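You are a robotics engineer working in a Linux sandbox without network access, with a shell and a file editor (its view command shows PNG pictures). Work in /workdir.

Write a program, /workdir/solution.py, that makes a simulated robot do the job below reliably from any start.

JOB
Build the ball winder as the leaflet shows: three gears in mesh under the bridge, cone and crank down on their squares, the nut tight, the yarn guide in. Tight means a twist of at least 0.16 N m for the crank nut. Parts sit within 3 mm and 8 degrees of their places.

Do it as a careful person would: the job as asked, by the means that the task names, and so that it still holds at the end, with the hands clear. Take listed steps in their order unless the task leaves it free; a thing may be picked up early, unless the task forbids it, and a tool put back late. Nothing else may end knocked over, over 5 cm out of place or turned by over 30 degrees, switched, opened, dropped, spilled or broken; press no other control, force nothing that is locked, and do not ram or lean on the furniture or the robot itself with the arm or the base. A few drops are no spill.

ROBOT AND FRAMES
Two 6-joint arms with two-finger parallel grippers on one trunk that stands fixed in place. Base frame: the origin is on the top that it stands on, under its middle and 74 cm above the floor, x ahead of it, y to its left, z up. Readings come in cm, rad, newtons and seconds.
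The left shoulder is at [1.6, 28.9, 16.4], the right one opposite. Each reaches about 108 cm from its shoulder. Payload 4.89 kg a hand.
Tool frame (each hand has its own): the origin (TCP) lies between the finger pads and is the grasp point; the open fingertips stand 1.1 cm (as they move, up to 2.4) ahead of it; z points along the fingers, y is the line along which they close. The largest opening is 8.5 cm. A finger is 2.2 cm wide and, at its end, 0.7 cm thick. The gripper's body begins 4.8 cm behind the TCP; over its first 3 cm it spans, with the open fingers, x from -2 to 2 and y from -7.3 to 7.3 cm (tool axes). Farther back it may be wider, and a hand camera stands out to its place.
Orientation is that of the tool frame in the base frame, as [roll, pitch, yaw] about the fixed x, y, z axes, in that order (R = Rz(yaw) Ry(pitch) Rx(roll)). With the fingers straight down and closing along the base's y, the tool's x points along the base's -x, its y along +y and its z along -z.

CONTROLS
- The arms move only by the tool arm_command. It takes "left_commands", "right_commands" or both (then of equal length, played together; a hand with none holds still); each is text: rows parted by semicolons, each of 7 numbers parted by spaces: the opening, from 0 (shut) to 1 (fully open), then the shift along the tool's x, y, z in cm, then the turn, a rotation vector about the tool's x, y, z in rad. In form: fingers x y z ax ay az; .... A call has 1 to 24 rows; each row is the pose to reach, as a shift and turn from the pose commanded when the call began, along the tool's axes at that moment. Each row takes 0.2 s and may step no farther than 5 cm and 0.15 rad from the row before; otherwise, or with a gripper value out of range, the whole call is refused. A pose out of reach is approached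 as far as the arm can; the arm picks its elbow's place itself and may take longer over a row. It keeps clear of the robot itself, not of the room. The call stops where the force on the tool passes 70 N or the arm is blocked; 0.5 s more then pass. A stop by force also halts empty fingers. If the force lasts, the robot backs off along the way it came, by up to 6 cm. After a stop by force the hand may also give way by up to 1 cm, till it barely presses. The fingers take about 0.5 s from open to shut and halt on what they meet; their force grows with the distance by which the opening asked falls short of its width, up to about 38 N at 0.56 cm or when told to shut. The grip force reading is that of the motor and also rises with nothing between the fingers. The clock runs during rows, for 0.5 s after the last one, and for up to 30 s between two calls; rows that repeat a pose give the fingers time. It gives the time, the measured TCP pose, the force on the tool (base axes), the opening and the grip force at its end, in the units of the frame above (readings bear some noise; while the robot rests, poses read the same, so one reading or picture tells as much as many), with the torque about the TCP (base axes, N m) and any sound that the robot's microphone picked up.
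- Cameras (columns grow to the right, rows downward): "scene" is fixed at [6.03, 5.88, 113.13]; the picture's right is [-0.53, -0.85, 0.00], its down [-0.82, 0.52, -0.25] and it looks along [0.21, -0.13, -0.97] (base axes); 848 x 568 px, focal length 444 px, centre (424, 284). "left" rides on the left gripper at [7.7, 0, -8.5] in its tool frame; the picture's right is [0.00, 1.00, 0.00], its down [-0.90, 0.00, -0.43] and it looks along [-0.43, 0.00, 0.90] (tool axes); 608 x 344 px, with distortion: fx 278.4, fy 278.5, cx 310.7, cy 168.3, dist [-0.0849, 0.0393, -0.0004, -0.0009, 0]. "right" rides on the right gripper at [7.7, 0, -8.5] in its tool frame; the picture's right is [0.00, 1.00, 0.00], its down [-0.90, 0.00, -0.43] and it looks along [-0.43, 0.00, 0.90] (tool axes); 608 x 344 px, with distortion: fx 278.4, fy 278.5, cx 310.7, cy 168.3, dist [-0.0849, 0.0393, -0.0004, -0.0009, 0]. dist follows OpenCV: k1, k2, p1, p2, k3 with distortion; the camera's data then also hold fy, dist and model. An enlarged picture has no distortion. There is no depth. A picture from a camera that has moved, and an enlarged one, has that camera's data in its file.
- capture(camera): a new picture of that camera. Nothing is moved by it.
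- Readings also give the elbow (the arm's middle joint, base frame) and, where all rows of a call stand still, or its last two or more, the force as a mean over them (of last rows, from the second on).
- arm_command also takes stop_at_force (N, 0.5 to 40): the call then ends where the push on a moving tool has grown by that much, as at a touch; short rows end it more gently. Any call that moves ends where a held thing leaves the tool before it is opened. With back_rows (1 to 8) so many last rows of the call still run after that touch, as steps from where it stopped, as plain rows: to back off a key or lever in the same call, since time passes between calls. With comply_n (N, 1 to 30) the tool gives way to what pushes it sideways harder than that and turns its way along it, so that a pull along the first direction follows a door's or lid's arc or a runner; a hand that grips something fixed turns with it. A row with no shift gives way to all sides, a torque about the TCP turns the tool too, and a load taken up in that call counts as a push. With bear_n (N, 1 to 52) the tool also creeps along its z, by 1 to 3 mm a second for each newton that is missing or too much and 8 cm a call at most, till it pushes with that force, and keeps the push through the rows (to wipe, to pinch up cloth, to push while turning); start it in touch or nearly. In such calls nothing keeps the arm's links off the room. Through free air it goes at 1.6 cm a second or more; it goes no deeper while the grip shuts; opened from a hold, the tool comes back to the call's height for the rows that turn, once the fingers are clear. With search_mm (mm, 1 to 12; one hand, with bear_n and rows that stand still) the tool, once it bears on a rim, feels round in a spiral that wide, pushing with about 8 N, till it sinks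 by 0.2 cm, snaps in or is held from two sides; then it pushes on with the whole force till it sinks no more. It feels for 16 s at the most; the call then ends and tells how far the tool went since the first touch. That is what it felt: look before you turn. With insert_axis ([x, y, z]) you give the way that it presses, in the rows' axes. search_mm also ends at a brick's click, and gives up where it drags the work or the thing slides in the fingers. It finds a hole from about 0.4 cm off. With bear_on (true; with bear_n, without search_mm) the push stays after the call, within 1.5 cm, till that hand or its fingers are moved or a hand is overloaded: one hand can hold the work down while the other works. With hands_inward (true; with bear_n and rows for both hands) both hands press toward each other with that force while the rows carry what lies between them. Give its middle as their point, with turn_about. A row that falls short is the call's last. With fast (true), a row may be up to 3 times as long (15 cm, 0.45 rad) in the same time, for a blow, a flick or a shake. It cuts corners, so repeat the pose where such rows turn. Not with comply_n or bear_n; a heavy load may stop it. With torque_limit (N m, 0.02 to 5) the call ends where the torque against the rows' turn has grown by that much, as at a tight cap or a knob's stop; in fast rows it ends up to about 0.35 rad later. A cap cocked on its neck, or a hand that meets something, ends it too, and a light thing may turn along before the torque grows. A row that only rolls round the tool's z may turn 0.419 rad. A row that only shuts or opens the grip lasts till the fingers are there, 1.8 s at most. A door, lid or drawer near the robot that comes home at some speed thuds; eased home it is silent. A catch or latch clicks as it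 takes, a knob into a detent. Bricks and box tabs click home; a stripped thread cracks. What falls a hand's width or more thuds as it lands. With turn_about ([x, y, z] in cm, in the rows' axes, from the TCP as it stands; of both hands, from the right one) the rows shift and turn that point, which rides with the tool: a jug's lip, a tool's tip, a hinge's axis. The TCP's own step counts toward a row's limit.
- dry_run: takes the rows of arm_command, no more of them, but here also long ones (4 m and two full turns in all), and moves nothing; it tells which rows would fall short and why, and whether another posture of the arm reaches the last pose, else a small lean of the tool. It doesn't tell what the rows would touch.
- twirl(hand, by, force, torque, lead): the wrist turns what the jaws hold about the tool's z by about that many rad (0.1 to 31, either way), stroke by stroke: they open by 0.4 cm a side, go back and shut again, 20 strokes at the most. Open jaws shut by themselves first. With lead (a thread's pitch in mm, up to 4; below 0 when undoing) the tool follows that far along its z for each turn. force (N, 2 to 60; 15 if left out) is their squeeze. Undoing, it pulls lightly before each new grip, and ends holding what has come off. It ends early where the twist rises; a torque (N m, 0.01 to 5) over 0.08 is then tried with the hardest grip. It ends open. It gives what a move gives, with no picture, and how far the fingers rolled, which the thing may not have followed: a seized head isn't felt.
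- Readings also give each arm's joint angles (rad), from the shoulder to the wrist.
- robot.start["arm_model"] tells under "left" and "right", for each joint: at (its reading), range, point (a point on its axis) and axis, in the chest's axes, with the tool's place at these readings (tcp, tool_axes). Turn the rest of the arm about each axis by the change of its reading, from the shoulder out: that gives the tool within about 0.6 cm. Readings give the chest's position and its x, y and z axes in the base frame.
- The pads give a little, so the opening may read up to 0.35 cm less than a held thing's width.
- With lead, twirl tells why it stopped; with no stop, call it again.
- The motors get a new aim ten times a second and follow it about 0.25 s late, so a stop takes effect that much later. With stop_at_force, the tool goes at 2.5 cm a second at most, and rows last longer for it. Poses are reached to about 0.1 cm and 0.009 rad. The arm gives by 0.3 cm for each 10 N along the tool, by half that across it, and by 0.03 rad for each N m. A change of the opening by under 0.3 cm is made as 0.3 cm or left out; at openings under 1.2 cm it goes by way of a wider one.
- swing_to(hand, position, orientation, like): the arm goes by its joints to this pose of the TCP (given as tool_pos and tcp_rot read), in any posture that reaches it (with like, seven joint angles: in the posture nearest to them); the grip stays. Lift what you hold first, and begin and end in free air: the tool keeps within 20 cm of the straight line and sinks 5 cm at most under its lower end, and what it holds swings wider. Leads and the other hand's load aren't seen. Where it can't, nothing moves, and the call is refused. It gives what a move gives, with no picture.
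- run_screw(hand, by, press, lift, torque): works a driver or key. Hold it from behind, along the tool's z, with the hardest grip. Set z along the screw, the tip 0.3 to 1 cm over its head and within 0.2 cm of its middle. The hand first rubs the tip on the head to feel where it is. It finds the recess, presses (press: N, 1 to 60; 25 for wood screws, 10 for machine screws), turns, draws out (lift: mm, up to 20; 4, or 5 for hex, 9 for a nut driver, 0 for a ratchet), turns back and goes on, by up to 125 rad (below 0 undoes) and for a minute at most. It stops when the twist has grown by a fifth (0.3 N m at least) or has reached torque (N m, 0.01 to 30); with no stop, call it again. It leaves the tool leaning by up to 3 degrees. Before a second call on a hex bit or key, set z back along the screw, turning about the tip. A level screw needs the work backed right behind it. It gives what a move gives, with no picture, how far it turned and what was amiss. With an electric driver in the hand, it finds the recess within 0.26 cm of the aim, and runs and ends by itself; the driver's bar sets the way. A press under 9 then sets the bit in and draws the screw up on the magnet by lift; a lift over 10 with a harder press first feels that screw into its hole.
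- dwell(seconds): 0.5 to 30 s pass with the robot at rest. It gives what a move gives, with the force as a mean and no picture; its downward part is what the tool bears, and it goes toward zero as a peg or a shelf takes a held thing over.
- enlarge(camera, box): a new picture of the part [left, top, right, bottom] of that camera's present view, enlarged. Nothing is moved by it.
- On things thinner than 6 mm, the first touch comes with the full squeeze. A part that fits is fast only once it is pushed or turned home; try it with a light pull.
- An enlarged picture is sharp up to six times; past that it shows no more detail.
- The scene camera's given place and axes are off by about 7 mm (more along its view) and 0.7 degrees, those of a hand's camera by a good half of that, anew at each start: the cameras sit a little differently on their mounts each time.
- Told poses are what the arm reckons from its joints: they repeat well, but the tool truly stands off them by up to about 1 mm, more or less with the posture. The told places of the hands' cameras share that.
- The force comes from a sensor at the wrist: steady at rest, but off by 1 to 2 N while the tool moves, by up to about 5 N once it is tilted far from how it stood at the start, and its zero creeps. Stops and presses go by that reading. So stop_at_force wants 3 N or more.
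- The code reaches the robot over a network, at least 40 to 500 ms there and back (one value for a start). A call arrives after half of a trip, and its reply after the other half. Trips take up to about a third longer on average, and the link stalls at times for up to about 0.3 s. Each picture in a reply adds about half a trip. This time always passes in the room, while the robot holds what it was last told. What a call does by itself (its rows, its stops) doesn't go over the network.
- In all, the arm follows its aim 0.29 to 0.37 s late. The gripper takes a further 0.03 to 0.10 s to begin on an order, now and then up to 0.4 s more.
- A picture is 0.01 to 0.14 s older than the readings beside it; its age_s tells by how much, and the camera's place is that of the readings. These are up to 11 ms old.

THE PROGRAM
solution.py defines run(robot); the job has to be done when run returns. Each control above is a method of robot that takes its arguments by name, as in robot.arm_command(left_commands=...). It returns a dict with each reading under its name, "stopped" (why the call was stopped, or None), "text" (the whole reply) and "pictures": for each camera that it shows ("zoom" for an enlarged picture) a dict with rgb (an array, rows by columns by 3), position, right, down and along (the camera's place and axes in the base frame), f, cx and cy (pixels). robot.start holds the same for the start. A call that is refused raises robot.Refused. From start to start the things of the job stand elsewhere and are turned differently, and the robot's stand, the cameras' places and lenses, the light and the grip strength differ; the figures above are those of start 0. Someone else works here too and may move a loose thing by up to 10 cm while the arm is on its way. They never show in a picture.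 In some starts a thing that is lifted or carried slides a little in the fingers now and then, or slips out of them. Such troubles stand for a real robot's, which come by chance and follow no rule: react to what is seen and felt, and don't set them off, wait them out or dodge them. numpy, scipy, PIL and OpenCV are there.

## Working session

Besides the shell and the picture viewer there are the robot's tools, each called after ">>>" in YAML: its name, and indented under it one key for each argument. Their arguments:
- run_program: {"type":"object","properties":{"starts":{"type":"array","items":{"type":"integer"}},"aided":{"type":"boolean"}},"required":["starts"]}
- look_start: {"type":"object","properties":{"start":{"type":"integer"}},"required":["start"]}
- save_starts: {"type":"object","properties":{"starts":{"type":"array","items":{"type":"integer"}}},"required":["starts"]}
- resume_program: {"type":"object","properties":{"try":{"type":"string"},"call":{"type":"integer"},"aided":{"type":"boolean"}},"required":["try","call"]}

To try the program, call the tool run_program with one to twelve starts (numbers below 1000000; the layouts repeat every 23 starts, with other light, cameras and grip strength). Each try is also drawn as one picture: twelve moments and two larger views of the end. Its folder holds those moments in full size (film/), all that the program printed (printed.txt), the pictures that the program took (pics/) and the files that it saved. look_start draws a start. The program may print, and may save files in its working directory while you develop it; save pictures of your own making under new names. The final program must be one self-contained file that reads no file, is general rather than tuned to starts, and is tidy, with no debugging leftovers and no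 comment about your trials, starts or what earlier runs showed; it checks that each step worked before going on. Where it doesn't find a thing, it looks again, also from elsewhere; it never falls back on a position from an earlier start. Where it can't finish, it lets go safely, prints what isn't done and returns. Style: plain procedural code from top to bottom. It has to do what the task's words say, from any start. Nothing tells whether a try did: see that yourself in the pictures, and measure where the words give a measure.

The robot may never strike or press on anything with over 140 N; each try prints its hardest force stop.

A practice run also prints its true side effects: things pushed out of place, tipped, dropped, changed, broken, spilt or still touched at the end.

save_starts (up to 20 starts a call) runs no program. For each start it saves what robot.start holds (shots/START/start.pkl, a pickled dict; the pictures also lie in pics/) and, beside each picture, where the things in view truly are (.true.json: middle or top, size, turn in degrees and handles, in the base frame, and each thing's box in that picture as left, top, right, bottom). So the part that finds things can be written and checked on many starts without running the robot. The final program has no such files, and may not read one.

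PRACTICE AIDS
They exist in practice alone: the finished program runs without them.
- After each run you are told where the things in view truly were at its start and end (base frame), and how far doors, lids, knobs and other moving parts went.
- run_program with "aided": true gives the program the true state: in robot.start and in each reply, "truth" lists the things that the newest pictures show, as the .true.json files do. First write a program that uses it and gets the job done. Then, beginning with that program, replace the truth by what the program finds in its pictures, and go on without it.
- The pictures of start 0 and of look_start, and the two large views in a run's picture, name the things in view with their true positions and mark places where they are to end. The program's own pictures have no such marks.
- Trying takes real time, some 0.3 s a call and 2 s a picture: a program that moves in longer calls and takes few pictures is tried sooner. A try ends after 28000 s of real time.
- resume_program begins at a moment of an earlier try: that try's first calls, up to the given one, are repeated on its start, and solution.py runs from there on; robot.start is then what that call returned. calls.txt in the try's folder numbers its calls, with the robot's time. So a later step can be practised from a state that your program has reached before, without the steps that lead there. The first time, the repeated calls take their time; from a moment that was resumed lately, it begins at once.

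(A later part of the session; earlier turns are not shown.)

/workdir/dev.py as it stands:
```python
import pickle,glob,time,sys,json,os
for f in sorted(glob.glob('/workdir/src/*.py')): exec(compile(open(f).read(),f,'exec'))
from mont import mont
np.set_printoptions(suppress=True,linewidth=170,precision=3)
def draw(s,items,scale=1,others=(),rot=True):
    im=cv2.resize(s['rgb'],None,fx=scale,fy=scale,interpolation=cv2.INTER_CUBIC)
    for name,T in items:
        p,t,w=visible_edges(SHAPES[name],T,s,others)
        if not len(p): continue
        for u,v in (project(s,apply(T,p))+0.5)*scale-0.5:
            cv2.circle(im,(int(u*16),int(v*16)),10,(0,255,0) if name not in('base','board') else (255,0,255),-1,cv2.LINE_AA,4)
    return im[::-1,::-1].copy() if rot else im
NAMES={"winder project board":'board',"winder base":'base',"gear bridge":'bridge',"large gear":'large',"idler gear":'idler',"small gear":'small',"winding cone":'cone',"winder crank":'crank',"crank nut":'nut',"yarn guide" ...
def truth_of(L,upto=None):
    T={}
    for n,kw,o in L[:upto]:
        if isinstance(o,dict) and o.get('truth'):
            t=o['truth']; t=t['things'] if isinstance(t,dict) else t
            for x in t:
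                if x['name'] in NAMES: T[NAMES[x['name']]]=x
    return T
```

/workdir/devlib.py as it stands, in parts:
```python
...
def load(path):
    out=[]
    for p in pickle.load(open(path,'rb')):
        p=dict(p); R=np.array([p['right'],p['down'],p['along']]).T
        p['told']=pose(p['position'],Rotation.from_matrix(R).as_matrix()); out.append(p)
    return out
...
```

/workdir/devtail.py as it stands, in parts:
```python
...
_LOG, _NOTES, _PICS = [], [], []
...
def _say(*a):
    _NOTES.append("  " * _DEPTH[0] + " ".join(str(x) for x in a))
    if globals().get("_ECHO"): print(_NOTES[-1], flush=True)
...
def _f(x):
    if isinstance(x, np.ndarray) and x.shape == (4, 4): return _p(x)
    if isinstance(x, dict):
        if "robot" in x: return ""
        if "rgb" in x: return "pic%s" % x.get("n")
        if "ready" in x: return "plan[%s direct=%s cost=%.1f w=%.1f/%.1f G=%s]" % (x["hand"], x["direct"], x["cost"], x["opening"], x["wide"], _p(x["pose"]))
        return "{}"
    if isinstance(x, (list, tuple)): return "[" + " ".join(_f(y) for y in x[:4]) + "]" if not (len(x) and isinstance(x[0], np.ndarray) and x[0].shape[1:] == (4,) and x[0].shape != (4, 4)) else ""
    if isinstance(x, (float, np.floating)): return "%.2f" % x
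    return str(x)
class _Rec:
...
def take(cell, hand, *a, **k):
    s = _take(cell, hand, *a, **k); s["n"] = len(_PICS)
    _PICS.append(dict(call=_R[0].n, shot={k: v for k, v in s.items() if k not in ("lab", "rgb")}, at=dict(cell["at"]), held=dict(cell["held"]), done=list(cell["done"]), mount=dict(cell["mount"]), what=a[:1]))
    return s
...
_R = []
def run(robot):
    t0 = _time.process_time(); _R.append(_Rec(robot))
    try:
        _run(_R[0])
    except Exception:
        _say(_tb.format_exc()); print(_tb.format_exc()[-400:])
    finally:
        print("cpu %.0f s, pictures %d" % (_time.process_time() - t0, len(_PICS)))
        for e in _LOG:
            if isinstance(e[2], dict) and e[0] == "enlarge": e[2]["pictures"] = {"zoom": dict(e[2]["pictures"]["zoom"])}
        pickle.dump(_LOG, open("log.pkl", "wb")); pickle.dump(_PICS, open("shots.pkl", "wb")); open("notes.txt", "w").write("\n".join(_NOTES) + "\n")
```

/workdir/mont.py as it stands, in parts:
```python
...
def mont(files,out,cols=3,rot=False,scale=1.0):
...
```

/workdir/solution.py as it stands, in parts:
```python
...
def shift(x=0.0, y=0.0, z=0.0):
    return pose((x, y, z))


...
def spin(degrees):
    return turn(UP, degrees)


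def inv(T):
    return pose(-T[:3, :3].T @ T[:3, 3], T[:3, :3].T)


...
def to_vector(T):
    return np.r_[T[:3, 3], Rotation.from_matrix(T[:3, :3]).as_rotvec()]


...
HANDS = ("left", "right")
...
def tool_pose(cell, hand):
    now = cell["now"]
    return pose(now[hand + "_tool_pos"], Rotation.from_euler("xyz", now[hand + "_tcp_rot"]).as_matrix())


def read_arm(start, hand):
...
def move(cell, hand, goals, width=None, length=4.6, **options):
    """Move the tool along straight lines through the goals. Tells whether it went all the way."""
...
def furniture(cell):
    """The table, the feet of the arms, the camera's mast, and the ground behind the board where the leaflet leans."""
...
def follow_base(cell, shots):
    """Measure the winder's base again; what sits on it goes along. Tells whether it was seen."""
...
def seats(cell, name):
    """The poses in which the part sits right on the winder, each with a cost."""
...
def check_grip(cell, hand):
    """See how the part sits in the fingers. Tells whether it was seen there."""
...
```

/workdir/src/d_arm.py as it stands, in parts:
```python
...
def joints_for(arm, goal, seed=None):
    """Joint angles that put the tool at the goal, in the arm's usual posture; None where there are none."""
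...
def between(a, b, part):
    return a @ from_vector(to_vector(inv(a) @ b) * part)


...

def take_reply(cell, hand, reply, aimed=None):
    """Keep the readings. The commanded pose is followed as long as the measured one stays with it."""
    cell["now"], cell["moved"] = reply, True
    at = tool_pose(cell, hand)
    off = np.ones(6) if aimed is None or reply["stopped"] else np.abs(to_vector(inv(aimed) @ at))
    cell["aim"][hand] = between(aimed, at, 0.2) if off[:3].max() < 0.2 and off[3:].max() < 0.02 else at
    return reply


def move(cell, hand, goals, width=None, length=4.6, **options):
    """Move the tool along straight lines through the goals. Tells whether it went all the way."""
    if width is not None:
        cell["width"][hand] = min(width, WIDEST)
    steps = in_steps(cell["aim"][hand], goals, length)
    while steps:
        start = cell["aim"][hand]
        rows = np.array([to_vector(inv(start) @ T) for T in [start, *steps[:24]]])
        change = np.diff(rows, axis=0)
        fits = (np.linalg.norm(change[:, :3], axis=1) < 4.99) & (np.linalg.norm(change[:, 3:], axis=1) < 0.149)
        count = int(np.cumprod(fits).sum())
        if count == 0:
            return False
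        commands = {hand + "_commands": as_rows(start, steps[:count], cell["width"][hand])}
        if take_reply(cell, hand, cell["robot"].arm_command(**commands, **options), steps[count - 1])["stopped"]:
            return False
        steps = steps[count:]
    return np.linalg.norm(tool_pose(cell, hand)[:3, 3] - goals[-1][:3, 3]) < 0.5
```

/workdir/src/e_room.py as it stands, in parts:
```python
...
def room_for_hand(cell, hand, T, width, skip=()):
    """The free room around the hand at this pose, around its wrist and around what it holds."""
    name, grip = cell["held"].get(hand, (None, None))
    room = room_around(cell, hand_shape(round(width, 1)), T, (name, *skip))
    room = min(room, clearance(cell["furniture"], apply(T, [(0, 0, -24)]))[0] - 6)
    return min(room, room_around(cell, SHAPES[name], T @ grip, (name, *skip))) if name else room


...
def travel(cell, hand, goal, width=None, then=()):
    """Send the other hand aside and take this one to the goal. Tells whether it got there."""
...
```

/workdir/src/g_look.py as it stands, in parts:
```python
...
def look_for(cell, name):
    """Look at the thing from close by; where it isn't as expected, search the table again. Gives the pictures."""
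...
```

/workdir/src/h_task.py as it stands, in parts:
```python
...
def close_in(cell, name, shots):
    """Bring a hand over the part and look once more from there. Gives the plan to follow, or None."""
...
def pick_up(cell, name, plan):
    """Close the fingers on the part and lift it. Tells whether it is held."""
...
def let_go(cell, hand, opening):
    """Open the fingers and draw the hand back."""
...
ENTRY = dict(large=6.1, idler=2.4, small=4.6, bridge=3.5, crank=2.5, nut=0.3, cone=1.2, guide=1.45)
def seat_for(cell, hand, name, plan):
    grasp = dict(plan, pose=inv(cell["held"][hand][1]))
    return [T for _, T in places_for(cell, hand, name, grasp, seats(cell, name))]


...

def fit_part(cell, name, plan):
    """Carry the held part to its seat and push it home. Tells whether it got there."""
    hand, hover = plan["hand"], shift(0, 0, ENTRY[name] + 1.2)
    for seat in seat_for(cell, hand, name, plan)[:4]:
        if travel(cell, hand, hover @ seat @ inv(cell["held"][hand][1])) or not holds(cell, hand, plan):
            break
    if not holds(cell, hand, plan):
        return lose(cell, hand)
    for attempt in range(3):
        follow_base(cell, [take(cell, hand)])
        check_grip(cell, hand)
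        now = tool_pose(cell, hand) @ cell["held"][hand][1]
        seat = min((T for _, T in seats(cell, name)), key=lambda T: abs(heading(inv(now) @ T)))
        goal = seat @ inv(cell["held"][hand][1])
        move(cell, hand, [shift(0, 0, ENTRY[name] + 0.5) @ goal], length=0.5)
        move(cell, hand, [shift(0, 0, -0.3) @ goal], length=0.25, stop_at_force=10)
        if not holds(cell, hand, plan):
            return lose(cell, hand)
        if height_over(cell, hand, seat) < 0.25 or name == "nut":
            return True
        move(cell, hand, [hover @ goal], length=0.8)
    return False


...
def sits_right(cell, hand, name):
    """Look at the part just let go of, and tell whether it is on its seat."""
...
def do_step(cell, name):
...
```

View /workdir/runs/010_start8/film.png

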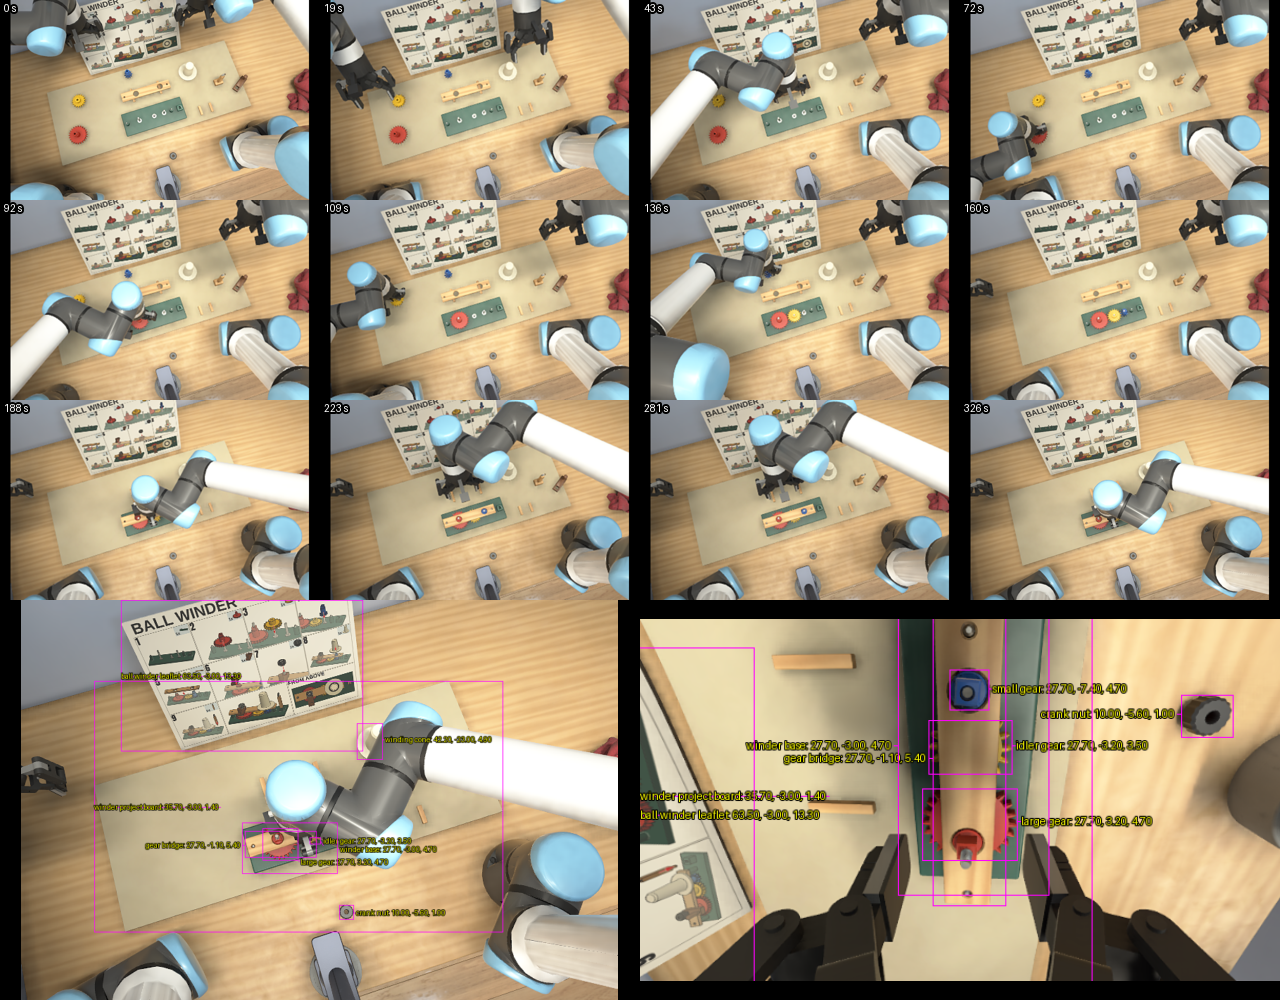

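```bash
cd /workdir && cat > mkresume.py <<'EOF'
"""python3 mkresume.py RUN PIC bodyfile : builds solution.py that goes on from that picture's call"""
import sys,pickle,base64,glob,zlib,numpy as np
run,pic,body=sys.argv[1],int(sys.argv[2]),sys.argv[3]
L=pickle.load(open(run+'/log.pkl','rb')); P=pickle.load(open(run+'/shots.pkl','rb'))[pic]
n=P['call']; start=dict(L[0][2])
start['pictures']={h:dict(f=p['f'],cx=p['cx'],cy=p['cy'],rgb=np.zeros(p['rgb'].shape,np.uint8)) for h,p in start['pictures'].items()}
start.pop('truth',None)
now=[o for nm,kw,o in L[:n+1] if isinstance(o,dict) and 'left_tool_pos' in o][-1]
now={k:v for k,v in now.items() if k not in('pictures','truth')}
width={'left':8.5,'right':8.5}
for nm,kw,o in L[:n+1]:
    if nm=='arm_command':
        for h in width:
            if h+'_commands' in kw: width[h]=8.5*float(kw[h+'_commands'].split(';')[-1].split()[0])
st=dict(start=start,now=now,width=width,at=P['at'],held=P['held'],done=P['done'],mount=P['mount'],extra=P.get('extra',{}),n=n)
src=''.join(open(f).read() for f in sorted(glob.glob('src/*.py')))
src+='''
import pickle as _pk, base64 as _b64, zlib as _z
_ST=_pk.loads(_z.decompress(_b64.b64decode("%s")))
def resumed(robot):
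    robot.start=_ST["start"]; robot.n=_ST["n"]
    cell=dict(robot=robot,now=_ST["now"],moved=False,at=_ST["at"],held=_ST["held"],done=_ST["done"],mount=_ST["mount"],width=_ST["width"],
              arm={hand: read_arm(robot.start, hand) for hand in HANDS},**_ST["extra"])
    cell["aim"], cell["furniture"] = {hand: tool_pose(cell, hand) for hand in HANDS}, furniture(cell)
    return cell
'''%base64.b64encode(zlib.compress(pickle.dumps(st))).decode()
src+=open(body).read()+open('devtail.py').read()
compile(src,'s','exec'); open('solution.py','w').write(src)
print('resume',run,'call',n,'held',{h:v[0] for h,v in P['held'].items()},'done',P['done'])
EOF
sed -n 135,145p runs/010_start8/calls.txt | cut -c1-150
cat > x1.py <<'EOF'
def show(cell,hand,label,seat):
    r=cell["now"]; T=tool_pose(cell,hand)@cell["held"][hand][1]
    _say("***",label,"t=%.1f"%r["time"],"off",(T[:3,3]-seat[:3,3]).round(2),np.degrees(to_vector(T@inv(seat))[3:]).round(1),"F",r[hand+"_ft_force"],"M",r[hand+"_moment"])
def run(robot):
    cell=resumed(robot); hand="right"; name="bridge"
    check_grip(cell,hand)
    for dx,dy,yaw,mode in [(0,0,0,"plain"),(0,0,0,"comply"),(0,0.1,0,"comply"),(0,-0.1,0,"comply"),(0.1,0,0,"comply"),(0,0.1,0,"still"),(0.1,0,0,"still"),(0,0,0.7,"still"),(0.1,0.15,0,"search")]:
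        follow_base(cell,[take(cell,hand)]); check_grip(cell,hand)
        seat=seats(cell,name)[0][1]
        goal=shift(dx,dy)@seat@spin(yaw)@inv(cell["held"][hand][1])
        move(cell,hand,[shift(0,0,1.3)@goal],length=0.5)
        _say("=====",dx,dy,yaw,mode)
        if mode=="plain":
            for z in (1.0,0.8,0.6,0.4,0.2,0):
                move(cell,hand,[shift(0,0,z)@goal]); show(cell,hand,"z%.1f"%z,seat)
                if cell["now"][hand+"_ft_force"][2]>20: break
        if mode=="comply":
            move(cell,hand,[shift(0,0,-0.2)@goal],length=0.1,comply_n=2,stop_at_force=20); show(cell,hand,mode,seat)
        if mode=="still":
            move(cell,hand,[shift(0,0,1.3)@goal]*12,comply_n=2,bear_n=10); show(cell,hand,mode,seat)
        if mode=="search":
            move(cell,hand,[shift(0,0,1.3)@goal]*2,search_mm=4,bear_n=12); show(cell,hand,mode,seat)
        move(cell,hand,[shift(0,0,1.5)@cell["aim"][hand]],length=0.3); show(cell,hand,"up",seat)
        move(cell,hand,[shift(0,0,4.7)@goal],length=0.8)
EOF
python3 mkresume.py runs/010_start8 31 x1.py
```

```text
135 177.8 s dry_run
136 179.8 s arm_command
137 180.9 s dwell
138 181.0 s enlarge
139 181.5 s enlarge
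140 182.7 s arm_command
141 186.6 s arm_command
142 188.3 s arm_command
143 189.5 s dwell
144 189.6 s enlarge
145 190.1 s enlarge
resume runs/010_start8 call 139 held {'right': 'bridge'} done ['large', 'idler', 'small']
```

>>> resume_program:
  try: "010_start8"
  call: 139
  aided: true

```text
start 8: the program ran to its end; ended at 286 s after 68 calls; force stops 0; side effects: bw bridge is still touched; picture: runs/011_start8/film.png
truly, at the start (base frame, cm): large gear middle [29.8, 29.0, 3.3], turned -148.0 degrees; idler gear middle [43.8, 25.5, 2.1], turned 45.0 degrees; small gear middle [48.8, 2.2, 3.3], turned 123.0 degrees; gear bridge middle [39.2, -3.0, 2.2], turned -90.0 degrees; winding cone middle [42.2, -23.0, 4.9], turned 177.0 degrees; winder crank middle [30.1, -42.6, 3.1], turned -55.0 degrees; yarn guide middle [33.7, -34.0, 6.5], turned -90.0 degrees; crank nut middle [10.0, -5.6, 1.0], turned 66.0 degrees; ball winder leaflet middle [63.5, -3.0, 13.3], turned -90.0 degrees; winder project board middle [35.7, -3.0, 1.4], turned -90.0 degrees; winder base middle [27.7, -3.0, 4.7], turned -90.0 degrees
truly, at the end (base frame, cm): large gear middle [27.7, 3.2, 4.7], turned -180.0 degrees; idler gear middle [27.7, -3.1, 3.5], turned 0.0 degrees; small gear middle [27.7, -7.4, 4.7], turned 88.0 degrees; gear bridge middle [27.8, -0.9, 9.9], turned -90.0 degrees; winding cone middle [42.2, -23.0, 4.9], turned 177.0 degrees; crank nut middle [10.0, -5.6, 1.0], turned 66.0 degrees; winder base middle [27.7, -3.0, 4.7], turned -90.0 degrees; winder project board middle [35.7, -3.0, 1.4], turned -90.0 degrees; ball winder leaflet middle [63.5, -3.0, 13.3], turned -90.0 degrees
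cpu 3 s, pictures 19
```

```bash
cd /workdir && cat runs/011_start8/notes.txt | cut -c1-330
```

```text
refined bridge [pic0] 0.75 (27.59 -1.06 9.79 h0.3 t1.9) by [-0.02 -0.04  0.1 ] [-0.37 -2.13  0.03]
= follow_base  [pic1] -> True (27.67 -2.93 -0.02 h0.3 t0.0) sup 0.40 
refined bridge [pic2] 0.74 (27.59 -1.06 9.79 h0.3 t1.9) by [0. 0. 0.] [-0.  0. -0.]
===== 0 0 0 plain
*** z1.0 t=185.9 off [-0.01 -0.    1.03] [ 0.2 -0.   0. ] F [-0.2, -0.5, 0.1] M [0.05, -0.05, -0.01]
*** z0.8 t=186.8 off [ 0.02 -0.    0.82] [ 0.2 -0.   0. ] F [-0.3, -1.0, 0.1] M [0.03, -0.03, 0.02]
*** z0.6 t=187.8 off [ 0.01 -0.04  0.74] [ 0.1 -0.  -0.1] F [-0.9, -2.2, 4.9] M [-0.09, -0.05, 0.0]
*** z0.4 t=188.8 off [ 0.03 -0.05  0.73] [ 0.  -0.  -0.1] F [-2.5, -6.3, 9.3] M [0.05, -0.02, 0.01]
*** z0.2 t=189.8 off [ 0.04 -0.04  0.04] [-0.2 -0.2 -0.1] F [-0.9, -6.3, 4.6] M [-0.06, -0.06, -0.02]
*** z0.0 t=190.8 off [ 0.03 -0.04  0.04] [-0.2 -0.2 -0.1] F [-1.3, -6.9, 8.2] M [-0.09, -0.09, -0.01]
*** up t=192.8 off [0.03 0.12 1.18] [ 0.1 -0.1 -0.1] F [-0.5, -0.5, -0.8] M [0.04, -0.07, -0.03]
= follow_base  [pic3] -> True (27.70 -2.96 -0.02 h0.3 t0.0) sup 0.39 
refined bridge [pic4] 0.75 (27.62 -1.12 9.67 h0.3 t0.4) by [ 0.   -0.03 -0.01] [0.19 0.22 0.09]
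===== 0 0 0 comply
#156 t=203 arm_command {'comply_n': 2, 'stop_at_force': 20} [27.79, -1.61, 6.92] F [-1.2, -1.5, 4.7] M [0.06, -0.1, 0.14] w 3.79 | None []
*** comply t=202.9 off [ 0.02 -0.07  0.05] [-0.1  0.2  0.1] F [-1.2, -1.5, 4.7] M [0.06, -0.1, 0.14]
*** up t=204.7 off [ 0.   -0.06  1.33] [-0.2  0.3  0.1] F [-0.2, -0.3, -0.4] M [0.02, -0.04, -0.01]
= follow_base  [pic5] -> True (27.69 -2.99 -0.02 h0.2 t0.0) sup 0.41 
refined bridge [pic6] 0.75 (27.70 -1.08 9.64 h0.4 t0.4) by [0.   0.01 0.02] [0.21 0.18 0.04]
===== 0 0.1 0 comply
#163 t=215 arm_command {'comply_n': 2, 'stop_at_force': 20} [27.73, -1.66, 6.92] F [-2.2, -2.5, 9.7] M [-0.2, 0.01, -0.02] w 3.79 | None []
*** comply t=214.6 off [-0.02 -0.08  0.07] [ 0.1 -0.1  0.1] F [-2.2, -2.5, 9.7] M [-0.2, 0.01, -0.02]
*** up t=216.6 off [-0.03 -0.12  1.28] [ 0.1 -0.2  0.1] F [0.0, -0.3, -0.7] M [0.03, -0.01, -0.02]
= follow_base  [pic7] -> True (27.70 -2.97 -0.02 h0.2 t0.0) sup 0.37 
refined bridge [pic8] 0.77 (27.73 -1.00 9.69 h-0.1 t0.3) by [-0.02  0.02  0.02] [-0.08  0.17  0.  ]
===== 0 -0.1 0 comply
#170 t=226 arm_command {'comply_n': 2, 'stop_at_force': 20} [27.76, -1.61, 6.91] F [-1.9, -1.9, 6.8] M [0.12, -0.09, -0.03] w 3.79 | None []
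*** comply t=226.3 off [-0.   -0.04  0.08] [-0.2  0.  -0.2] F [-1.9, -1.9, 6.8] M [0.12, -0.09, -0.03]
*** up t=228.1 off [-0.02 -0.08  1.34] [-0.5  0.2 -0.2] F [-0.3, -0.1, -0.6] M [0.0, -0.06, -0.01]
= follow_base  [pic9] -> True (27.70 -2.97 -0.02 h0.2 t0.0) sup 0.40 
refined bridge [pic10] 0.75 (27.67 -1.22 9.60 h0.5 t0.3) by [ 0.02 -0.01 -0.  ] [ 0.26 -0.05 -0.03]
===== 0.1 0 0 comply
#177 t=238 arm_command {'comply_n': 2, 'stop_at_force': 20} [27.82, -1.61, 6.93] F [-2.7, -2.5, 8.6] M [0.15, -0.08, 0.0] w 3.79 | None []
*** comply t=237.9 off [ 0.08 -0.05  0.09] [ 0.1 -0.1 -0. ] F [-2.7, -2.5, 8.6] M [0.15, -0.08, 0.0]
*** up t=239.9 off [0.09 0.02 1.25] [-0.2 -0.   0. ] F [-0.5, -0.3, -0.6] M [0.03, -0.07, -0.02]
= follow_base  [pic11] -> True (27.68 -2.97 -0.02 h0.3 t0.0) sup 0.37 
refined bridge [pic12] 0.75 (27.79 -1.17 9.74 h0.2 t0.6) by [-0.02  0.   -0.  ] [0.08 0.18 0.01]
===== 0 0.1 0 still
#184 t=249 arm_command {'comply_n': 2, 'bear_n': 10} [27.72, -1.58, 6.91] F [-2.1, -2.7, 11.4] M [-0.09, 0.0, -0.04] w 3.79 | None []
*** still t=248.9 off [-0.02 -0.02  0.07] [ 0.2 -0.  -0. ] F [-2.1, -2.7, 11.4] M [-0.09, 0.0, -0.04]
*** up t=250.8 off [-0.04 -0.04  1.14] [ 0.3  0.  -0.1] F [-0.6, 0.2, -0.1] M [-0.04, -0.08, -0.02]
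= follow_base  [pic13] -> True (27.69 -2.98 -0.02 h0.2 t0.0) sup 0.42 
refined bridge [pic14] 0.77 (27.67 -1.00 9.66 h0.3 t0.4) by [-0.01  0.   -0.04] [-0.17 -0.05  0.01]
===== 0.1 0 0 still
#191 t=260 arm_command {'comply_n': 2, 'bear_n': 10} [27.8, -1.59, 6.91] F [-1.4, 1.4, 7.9] M [-0.03, -0.08, -0.01] w 3.79 | None []
*** still t=259.8 off [ 0.04 -0.01  0.03] [-0.1 -0.1  0. ] F [-1.4, 1.4, 7.9] M [-0.03, -0.08, -0.01]
*** up t=261.8 off [-0.04 -0.06  1.22] [-0.2  0.1  0. ] F [-0.3, -0.4, -0.5] M [0.05, -0.06, 0.01]
= follow_base  [pic15] -> True (27.71 -2.96 -0.02 h0.2 t0.0) sup 0.38 
refined bridge [pic16] 0.76 (27.78 -1.16 9.69 h0.3 t0.2) by [ 0.03 -0.01  0.05] [0.23 0.16 0.04]
===== 0 0 0.7 still
#198 t=271 arm_command {'comply_n': 2, 'bear_n': 10} [27.75, -1.61, 6.91] F [-0.9, -0.7, 5.9] M [-0.31, -0.07, -0.24] w 3.79 | None []
*** still t=270.7 off [ 0.   -0.06  0.08] [ 0.2 -0.   0.2] F [-0.9, -0.7, 5.9] M [-0.31, -0.07, -0.24]
*** up t=272.5 off [-0.07 -0.09  1.45] [0.2 0.1 0.4] F [0.1, 0.2, -0.7] M [-0.04, 0.01, -0.01]
= follow_base  [pic17] -> True (27.70 -2.94 -0.03 h0.2 t0.0) sup 0.39 
refined bridge [pic18] 0.77 (27.61 -1.14 9.58 h1.0 t0.1) by [-0.03 -0.01  0.01] [-0.12 -0.18 -0.05]
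===== 0.1 0.15 0 search
#205 t=283 arm_command {'search_mm': 4, 'bear_n': 12} [27.76, -1.59, 6.92] F [-0.1, -0.4, 1.1] M [0.02, -0.1, -0.01] w 3.79 | stopped in row 2 (right hand): it sank and bears again, or is held from two sides; the commanded pose is now the measured one ['the right tool went since the first touch: [-0.1, -0.21, -1.0]']
*** search t=282.6 off [ 0.   -0.08  0.1 ] [-0.1 -0.3 -0.2] F [-0.1, -0.4, 1.1] M [0.02, -0.1, -0.01]
*** up t=284.6 off [ 0.   -0.07  1.62] [-0.1 -0.3 -0.2] F [-0.2, -0.1, -0.4] M [0.01, -0.06, -0.02]
```

```bash
cd /workdir && python3 - <<'EOF'
import re
p='src/d_arm.py'; s=open(p).read()
old=s[s.index("def take_reply"):s.index("def move(")]
new='''def take_reply(cell, hand, reply, aimed=None):
    """Keep the readings. The commanded pose is followed as long as the measured one stays with it."""
    cell["now"], cell["moved"] = reply, True
    at = tool_pose(cell, hand)
    off = np.ones(6) if aimed is None or reply["stopped"] else np.abs(to_vector(inv(aimed) @ at))
    cell["aim"][hand] = between(aimed, at, 0.4) if off[:3].max() < 0.1 and off[3:].max() < 0.01 else at
    return reply


'''
s=s.replace(old,new); open(p,'w').write(s)
p='src/h_task.py'; s=open(p).read()
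s=s.replace('''        move(cell, hand, [shift(0, 0, -0.3) @ goal], length=0.25, stop_at_force=10)
''','''        sink(cell, hand, ENTRY[name] + 0.7)
''')
s=s.replace('''def fit_part(''','''def sink(cell, hand, depth, force=18):
    """Go straight down slowly, giving way to the sides, until something bears."""
    calls = int(np.ceil(depth / 3.5))
    for _ in range(calls):
        move(cell, hand, [shift(0, 0, -depth / calls) @ cell["aim"][hand]], length=0.15, comply_n=2, stop_at_force=force)
        if cell["now"]["stopped"]:
            break


def fit_part(''')
open(p,'w').write(s)
EOF
cat > x1.py <<'EOF'
def run(robot):
    cell=resumed(robot)
    plan=dict(hand="right",width=3.78)
    fit_part(cell,"bridge",plan); let_go(cell,"right",4.7); sits_right(cell,"right","bridge")
    do_step(cell,"crank")
    shots=look_for(cell,"nut"); plan=close_in(cell,"nut",shots); pick_up(cell,"nut",plan)
    hand=plan["hand"]
    seat=seat_for(cell,hand,"nut",plan)[0]
    travel(cell,hand,shift(0,0,1.5)@seat@inv(cell["held"][hand][1]))
    follow_base(cell,[take(cell,hand)]); check_grip(cell,hand)
EOF
sed -i 's/if "ready" in x: return/if "ready" in x and "direct" in x: return/' devtail.py
python3 mkresume.py runs/010_start8 31 x1.py
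```

```text
resume runs/010_start8 call 139 held {'right': 'bridge'} done ['large', 'idler', 'small']
```

>>> resume_program:
  try: "010_start8"
  call: 139
  aided: true

```text
start 8: the program ran to its end; ended at 269 s after 60 calls; force stops 0; side effects: bw nut is still touched; picture: runs/012_start8/film.png
truly, at the start (base frame, cm): large gear middle [29.8, 29.0, 3.3], turned -148.0 degrees; idler gear middle [43.8, 25.5, 2.1], turned 45.0 degrees; small gear middle [48.8, 2.2, 3.3], turned 123.0 degrees; gear bridge middle [39.2, -3.0, 2.2], turned -90.0 degrees; winding cone middle [42.2, -23.0, 4.9], turned 177.0 degrees; winder crank middle [30.1, -42.6, 3.1], turned -55.0 degrees; yarn guide middle [33.7, -34.0, 6.5], turned -90.0 degrees; crank nut middle [10.0, -5.6, 1.0], turned 66.0 degrees; ball winder leaflet middle [63.5, -3.0, 13.3], turned -90.0 degrees; winder project board middle [35.7, -3.0, 1.4], turned -90.0 degrees; winder base middle [27.7, -3.0, 4.7], turned -90.0 degrees
truly, at the end (base frame, cm): large gear middle [27.7, 3.2, 4.7], turned 180.0 degrees; idler gear middle [27.7, -3.2, 3.5], turned 0.0 degrees; small gear middle [27.7, -7.4, 4.7], turned 89.0 degrees; gear bridge middle [27.7, -1.1, 5.4], turned -90.0 degrees; winding cone middle [42.2, -23.0, 4.9], turned 177.0 degrees; winder crank middle [27.7, 5.6, 8.1], turned 90.0 degrees; yarn guide middle [33.7, -34.0, 6.5], turned -90.0 degrees; crank nut middle [9.9, -5.6, 3.4], turned 66.0 degrees; winder base middle [27.7, -3.0, 4.7], turned -90.0 degrees; winder project board middle [35.7, -3.0, 1.4], turned -90.0 degrees
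cpu 11 s, pictures 14
```

```bash
cd /workdir && cat runs/012_start8/notes.txt | cut -c1-250
```

```text
> fit_part  bridge {} #139 t=0
  = follow_base  [pic0] -> True (27.67 -2.93 -0.02 h0.3 t0.0) sup 0.39 
  refined bridge [pic1] 0.75 (27.69 -1.09 9.78 h0.3 t2.4) by [-0.03 -0.06  0.1 ] [-0.4  -1.99  0.01]
  #146 t=190 arm_command {'comply_n': 2, 'stop_at_force': 18} [27.75, -1.52, 8.82] F [-0.2, -0.4, 0.1] M [0.06, -0.05, 0.0] w 3.79 | None []
  #147 t=193 arm_command {'comply_n': 2, 'stop_at_force': 18} [27.71, -1.62, 6.95] F [-1.1, -2.3, 4.5] M [0.21, -0.04, 0.06] w 3.79 | None []
  = height_over  right (27.66 -1.08 4.98 h0.3 t0.0) -> 0.08  
< fit_part  -> True  
> sits_right  right bridge #149 t=196
  = follow_base  [pic2] -> True (27.69 -2.99 -0.02 h0.2 t0.0) sup 0.86 
  refined bridge [pic3] 0.80 (27.66 -1.16 5.03 h0.2 t0.2) by [ 0.    0.06 -0.03] [0.07 0.01 0.13]
< sits_right  -> True  
> do_step  crank #153 t=200
  > look_for  crank #153 t=200
    = locate  crank [pic4] (29.07 -40.51 0.90 h-60.0 t0.0) -> [0.77 (28.79 -40.70 1.05 h-55.1 t0.2)]  
  < look_for  -> [pic4]  
  > close_in  crank [pic4] #157 t=205
    refined crank [pic4 pic5] 0.75 (28.78 -40.69 0.99 h-55.2 t0.3) by [-0.   -0.   -0.07] [ 0.35  0.29 -0.01]
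  < close_in  -> plan[right direct=True cost=3.6 w=4.4/6.6 G=(2.20 0.00 2.70 h0.0 t0.0)]  
  > pick_up  crank plan[right direct=True cost=3.6 w=4.4/6.6 G=(2.20 0.00 2.70 h0.0 t0.0)] #161 t=211
    #163 t=216 arm_command {'stop_at_force': 8} [30.08, -42.56, 3.7] F [-0.2, -0.1, 0.2] M [0.01, -0.04, 0.0] w 4.39 | None []
  < pick_up  -> True  
  > fit_part  crank plan[right direct=True cost=3.6 w=4.4/6.6 G=(2.20 0.00 2.70 h0.0 t0.0)] #165 t=218
    dry: right hand would fall short: row 19, 20, 21, 22, 23, 24 (row 19: joint 6 at its end (1 is at the shoulder); short by 0.9 cm and 1.449 rad; another pos
    dry: right hand would fall short: row 18, 19, 20, 21, 22, 23, 24 (row 18: joint 6 at its end (1 is at the shoulder); short by 1.0 cm and 1.518 rad; another
    dry: right hand would fall short: row 18, 19, 20, 21, 22, 23, 24 (row 18: joint 6 at its end (1 is at the shoulder); short by 0.9 cm and 1.449 rad; another
    dry: right hand would fall short: row 18, 19, 20, 21, 22, 23, 24 (row 18: joint 6 at its end (1 is at the shoulder); short by 0.9 cm and 1.449 rad; another
    dry: right hand would fall short: row 18, 19, 20, 21, 22, 23, 24 (row 18: joint 6 at its end (1 is at the shoulder); short by 0.9 cm and 1.449 rad; another
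    = follow_base  [pic6] -> True (27.70 -2.99 -0.02 h0.2 t0.0) sup 0.67 
    refined crank [pic7] 0.61 (27.64 3.11 9.73 h90.4 t0.4) by [-0.07 -0.12 -0.  ] [ 0.06 -0.06  0.16]
    #178 t=236 arm_command {'comply_n': 2, 'stop_at_force': 18} [27.79, 5.48, 8.71] F [-1.5, -1.1, 6.0] M [-0.13, -0.05, -0.04] w 2.59 | None []
    = height_over  right (27.68 3.23 5.98 h90.2 t0.0) -> 0.04  
  < fit_part  -> True  
  > sits_right  right crank #180 t=239
    = follow_base  [pic8] -> True (27.72 -3.03 -0.02 h0.1 t0.0) sup 0.87 
    refined crank [pic9] 0.67 (27.72 3.18 6.04 h89.8 t1.8) by [-0.02  0.12 -0.04] [-1.56 -0.14 -0.19]
  < sits_right  -> True  
< do_step  -> True  (4s)
> look_for  nut #184 t=242
  = locate  nut [pic10] (10.05 -5.65 0.00 h0.0 t0.0) -> [0.57 (10.00 -5.60 0.24 h-1.1 t0.5)]  
< look_for  -> [pic10]  
> close_in  nut [pic10] #188 t=247
  refined nut [pic10 pic11] 0.43 (9.93 -5.73 0.09 h-2.4 t4.2) by [-0.04 -0.07 -0.15] [-4.04  1.94 -1.33]
< close_in  -> plan[right direct=False cost=12.4 w=4.5/6.8 G=(0.13 -0.22 2.90 h120.0 t10.0)]  (5s)
> pick_up  nut plan[right direct=False cost=12.4 w=4.5/6.8 G=(0.13 -0.22 2.90 h120.0 t10.0)] #192 t=260
  #194 t=264 arm_command {'stop_at_force': 8} [10.1, -5.78, 2.99] F [-0.5, -0.1, 0.5] M [-0.01, -0.08, -0.02] w 4.61 | None []
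< pick_up  -> True  
= follow_base  [pic12] -> True (27.83 -2.99 -0.02 h0.1 t0.0) sup 0.92 
refined nut [pic13] 0.42 (9.93 -5.69 2.58 h-2.3 t1.8) by [-0.03 -0.02  0.02] [ 2.12 -0.79 -0.02]
```

```bash
cd /workdir && cat >> dev.py <<'EOF'
class _NoRobot:
    class Refused(Exception): pass
    def dry_run(s,**k): return dict(text="every row is in reach")
def load(run,pic,first=None):
    """cell at that picture, and all shots"""
    L=pickle.load(open(run+'/log.pkl','rb')); PP=pickle.load(open(run+'/shots.pkl','rb')); P=PP[pic]
    start=L[0][2]
    zs=[o['pictures']['zoom'] for n,kw,o in L if n=='enlarge']
    shots=[]
    for p,z in zip(PP,zs):
        s=dict(p['shot']); s['rgb']=z['rgb']; shots.append(s)
    k=[i for i,e in enumerate(L) if e[0]=='enlarge'][pic]
    now=[o for nm,kw,o in L[:k+1] if isinstance(o,dict) and 'left_tool_pos' in o][-1]
    width={h:now[h+'_width'] for h in HANDS}
    r=_NoRobot(); r.start=start
    cell=dict(robot=r,now=now,moved=False,at=P['at'],held=P['held'],done=P['done'],mount=P['mount'],width=width,arm={h:read_arm(start,h) for h in HANDS},**P.get('extra',{}))
    cell["aim"], cell["furniture"] = {hand: tool_pose(cell, hand) for hand in HANDS}, furniture(cell)
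    class Lazy(list):
        def __getitem__(s,i):
            x=list.__getitem__(s,i)
            if isinstance(x,dict) and 'lab' not in x: x['lab']=cv2.GaussianBlur(cv2.cvtColor(x["rgb"].astype(np.float32)/255,cv2.COLOR_RGB2Lab),(0,0),0.8)
            return x
    return cell,Lazy(shots),L,PP
EOF
python3 - <<'EOF'
import re
s=open('/workdir/devtail.py').read()
s=s.replace('''    t0 = _time.process_time(); _R.append(_Rec(robot))''','''    t0 = _time.process_time(); _R.append(_Rec(robot))
    if "_ST" in globals(): _LOG[0] = ("start", {}, dict(_ST["start"], **_ST["now"]))''')
open('/workdir/devtail.py','w').write(s)
EOF
cat > t11.py <<'EOF'
from dev import *
L0=pickle.load(open('runs/010_start8/log.pkl','rb'))
L=pickle.load(open('runs/012_start8/log.pkl','rb')); L[0]=L0[0]; pickle.dump(L,open('runs/012_start8/log.pkl','wb'))
cell,S,L,PP=load('runs/012_start8',13)
print(cell['arm']['right']['range'])
for i,(n,kw,o) in enumerate(L):
    if n=='arm_command' and 15<i<36: print(i+139,o['right_joint angles'])
hand='right'
plan=dict(width=2.75)
for seat in seat_for(cell,hand,'nut',plan)[:2]:
    g=shift(0,0,1.5)@seat@inv(cell['held'][hand][1])
    print(g[:3,3],joints_for(cell['arm'][hand],g),room_for_hand(cell,hand,g,2.75),room_for_hand(cell,hand,cell['aim'][hand],2.75))
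    for z in (0,3,6,10,15,20): print(z,room_for_hand(cell,hand,shift(0,0,z)@cell['aim'][hand],2.75),joints_for(cell['arm'][hand],shift(0,0,z)@cell['aim'][hand]))
ims=[draw(S[i],[('nut',PP[13]['at'].get('nut',PP[12]['shot']['tools']['right']@PP[12]['held']['right'][1]) if i==13 else PP[11]['at']['nut'])]) for i in (10,11,13)]+[S[i]['rgb'][::-1,::-1] for i in (10,11,13)]
mont(ims,'v/a.png',3,420)
EOF
python3 t11.py; cat mont.py
```

```text
[[-2.967  2.967]
 [-1.658  1.955]
 [ 0.035  2.862]
 [-1.152  4.765]
 [-2.967  2.967]
 [-3.054  3.054]]
155 [-0.408, -0.291, 0.0, 2.311, 1.777, 1.667, -0.393]
159 [-0.607, -0.66, 0.0, 2.637, 1.981, 1.576, 0.356]
162 [-0.607, -0.621, 0.0, 2.67, 2.047, 1.576, 0.356]
163 [-0.618, -0.456, 0.0, 2.772, 2.311, 1.567, 0.346]
164 [-0.618, -0.456, 0.0, 2.773, 2.311, 1.567, 0.346]
165 [-0.616, -0.553, 0.0, 2.724, 2.164, 1.567, 0.346]
172 [0.887, 0.176, 0.0, 1.965, 2.138, 1.569, -0.691]
173 [0.885, 0.182, 0.0, 1.972, 2.155, 1.578, -0.691]
[27.633  3.048 12.678] [0.858 0.075 2.155 2.404 1.583 0.07 ] 1.3000002 1.221328
0 1.221328 [ 0.978 -0.09   2.511  2.435  1.429 -1.07 ]
3 1.0402622 [ 0.978 -0.173  2.469  2.31   1.429 -1.07 ]
6 1.0402622 [ 0.978 -0.241  2.42   2.193  1.429 -1.07 ]
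10 1.1024339 [ 0.978 -0.311  2.347  2.05   1.429 -1.07 ]
15 1.8564372 [ 0.978 -0.37   2.245  1.89   1.429 -1.07 ]
20 1.8564372 [ 0.978 -0.403  2.133  1.745  1.429 -1.07 ]
[27.687  3.007 12.678] [ 0.831  0.068  2.161  2.4    1.533 -0.214] 1.3000002 1.221328
0 1.221328 [ 0.978 -0.09   2.511  2.435  1.429 -1.07 ]
3 1.0402622 [ 0.978 -0.173  2.469  2.31   1.429 -1.07 ]
6 1.0402622 [ 0.978 -0.241  2.42   2.193  1.429 -1.07 ]
10 1.1024339 [ 0.978 -0.311  2.347  2.05   1.429 -1.07 ]
15 1.8564372 [ 0.978 -0.37   2.245  1.89   1.429 -1.07 ]
20 1.8564372 [ 0.978 -0.403  2.133  1.745  1.429 -1.07 ]
import sys,glob
from PIL import Image, ImageDraw
def mont(files,out,cols=3,rot=False,scale=1.0):
    ims=[Image.open(f).convert('RGB') if isinstance(f,str) else Image.fromarray(f) for f in files]
    w=int(max(i.width for i in ims)*scale); h=int(max(i.height for i in ims)*scale)
    W=Image.new('RGB',(w*cols,h*((len(ims)+cols-1)//cols)))
    for i,(f,im) in enumerate(zip(files,ims)):
        if rot: im=im.rotate(180)
        if scale!=1: im=im.resize((int(im.width*scale),int(im.height*scale)),Image.LANCZOS)
        ImageDraw.Draw(im).text((3,3),f.split('/')[-1][:-4] if isinstance(f,str) else str(i),fill='magenta',font_size=14)
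        W.paste(im,(w*(i%cols),h*(i//cols)))
    W.save(out)
if __name__=='__main__':
    a=sys.argv[1:]; rot='-r' in a; a=[x for x in a if x!='-r']
    mont(a[3:],a[0],int(a[1]),rot,float(a[2]))
```

```bash
cd /workdir && cat > t11.py <<'EOF'
from dev import *
cell,S,L,PP=load('runs/012_start8',13)
ims=[draw(S[i],[('nut',PP[12]['shot']['tools']['right']@PP[12]['held']['right'][1] if i==13 else PP[11]['at']['nut'])]) for i in (10,11,13)]+[S[i]['rgb'][::-1,::-1].copy() for i in (10,11,13)]
mont(ims,'v/a.png',3,False,0.7); print(S[10]['rgb'].shape)
EOF
python3 t11.py
```

```text
(346, 608, 3)
```

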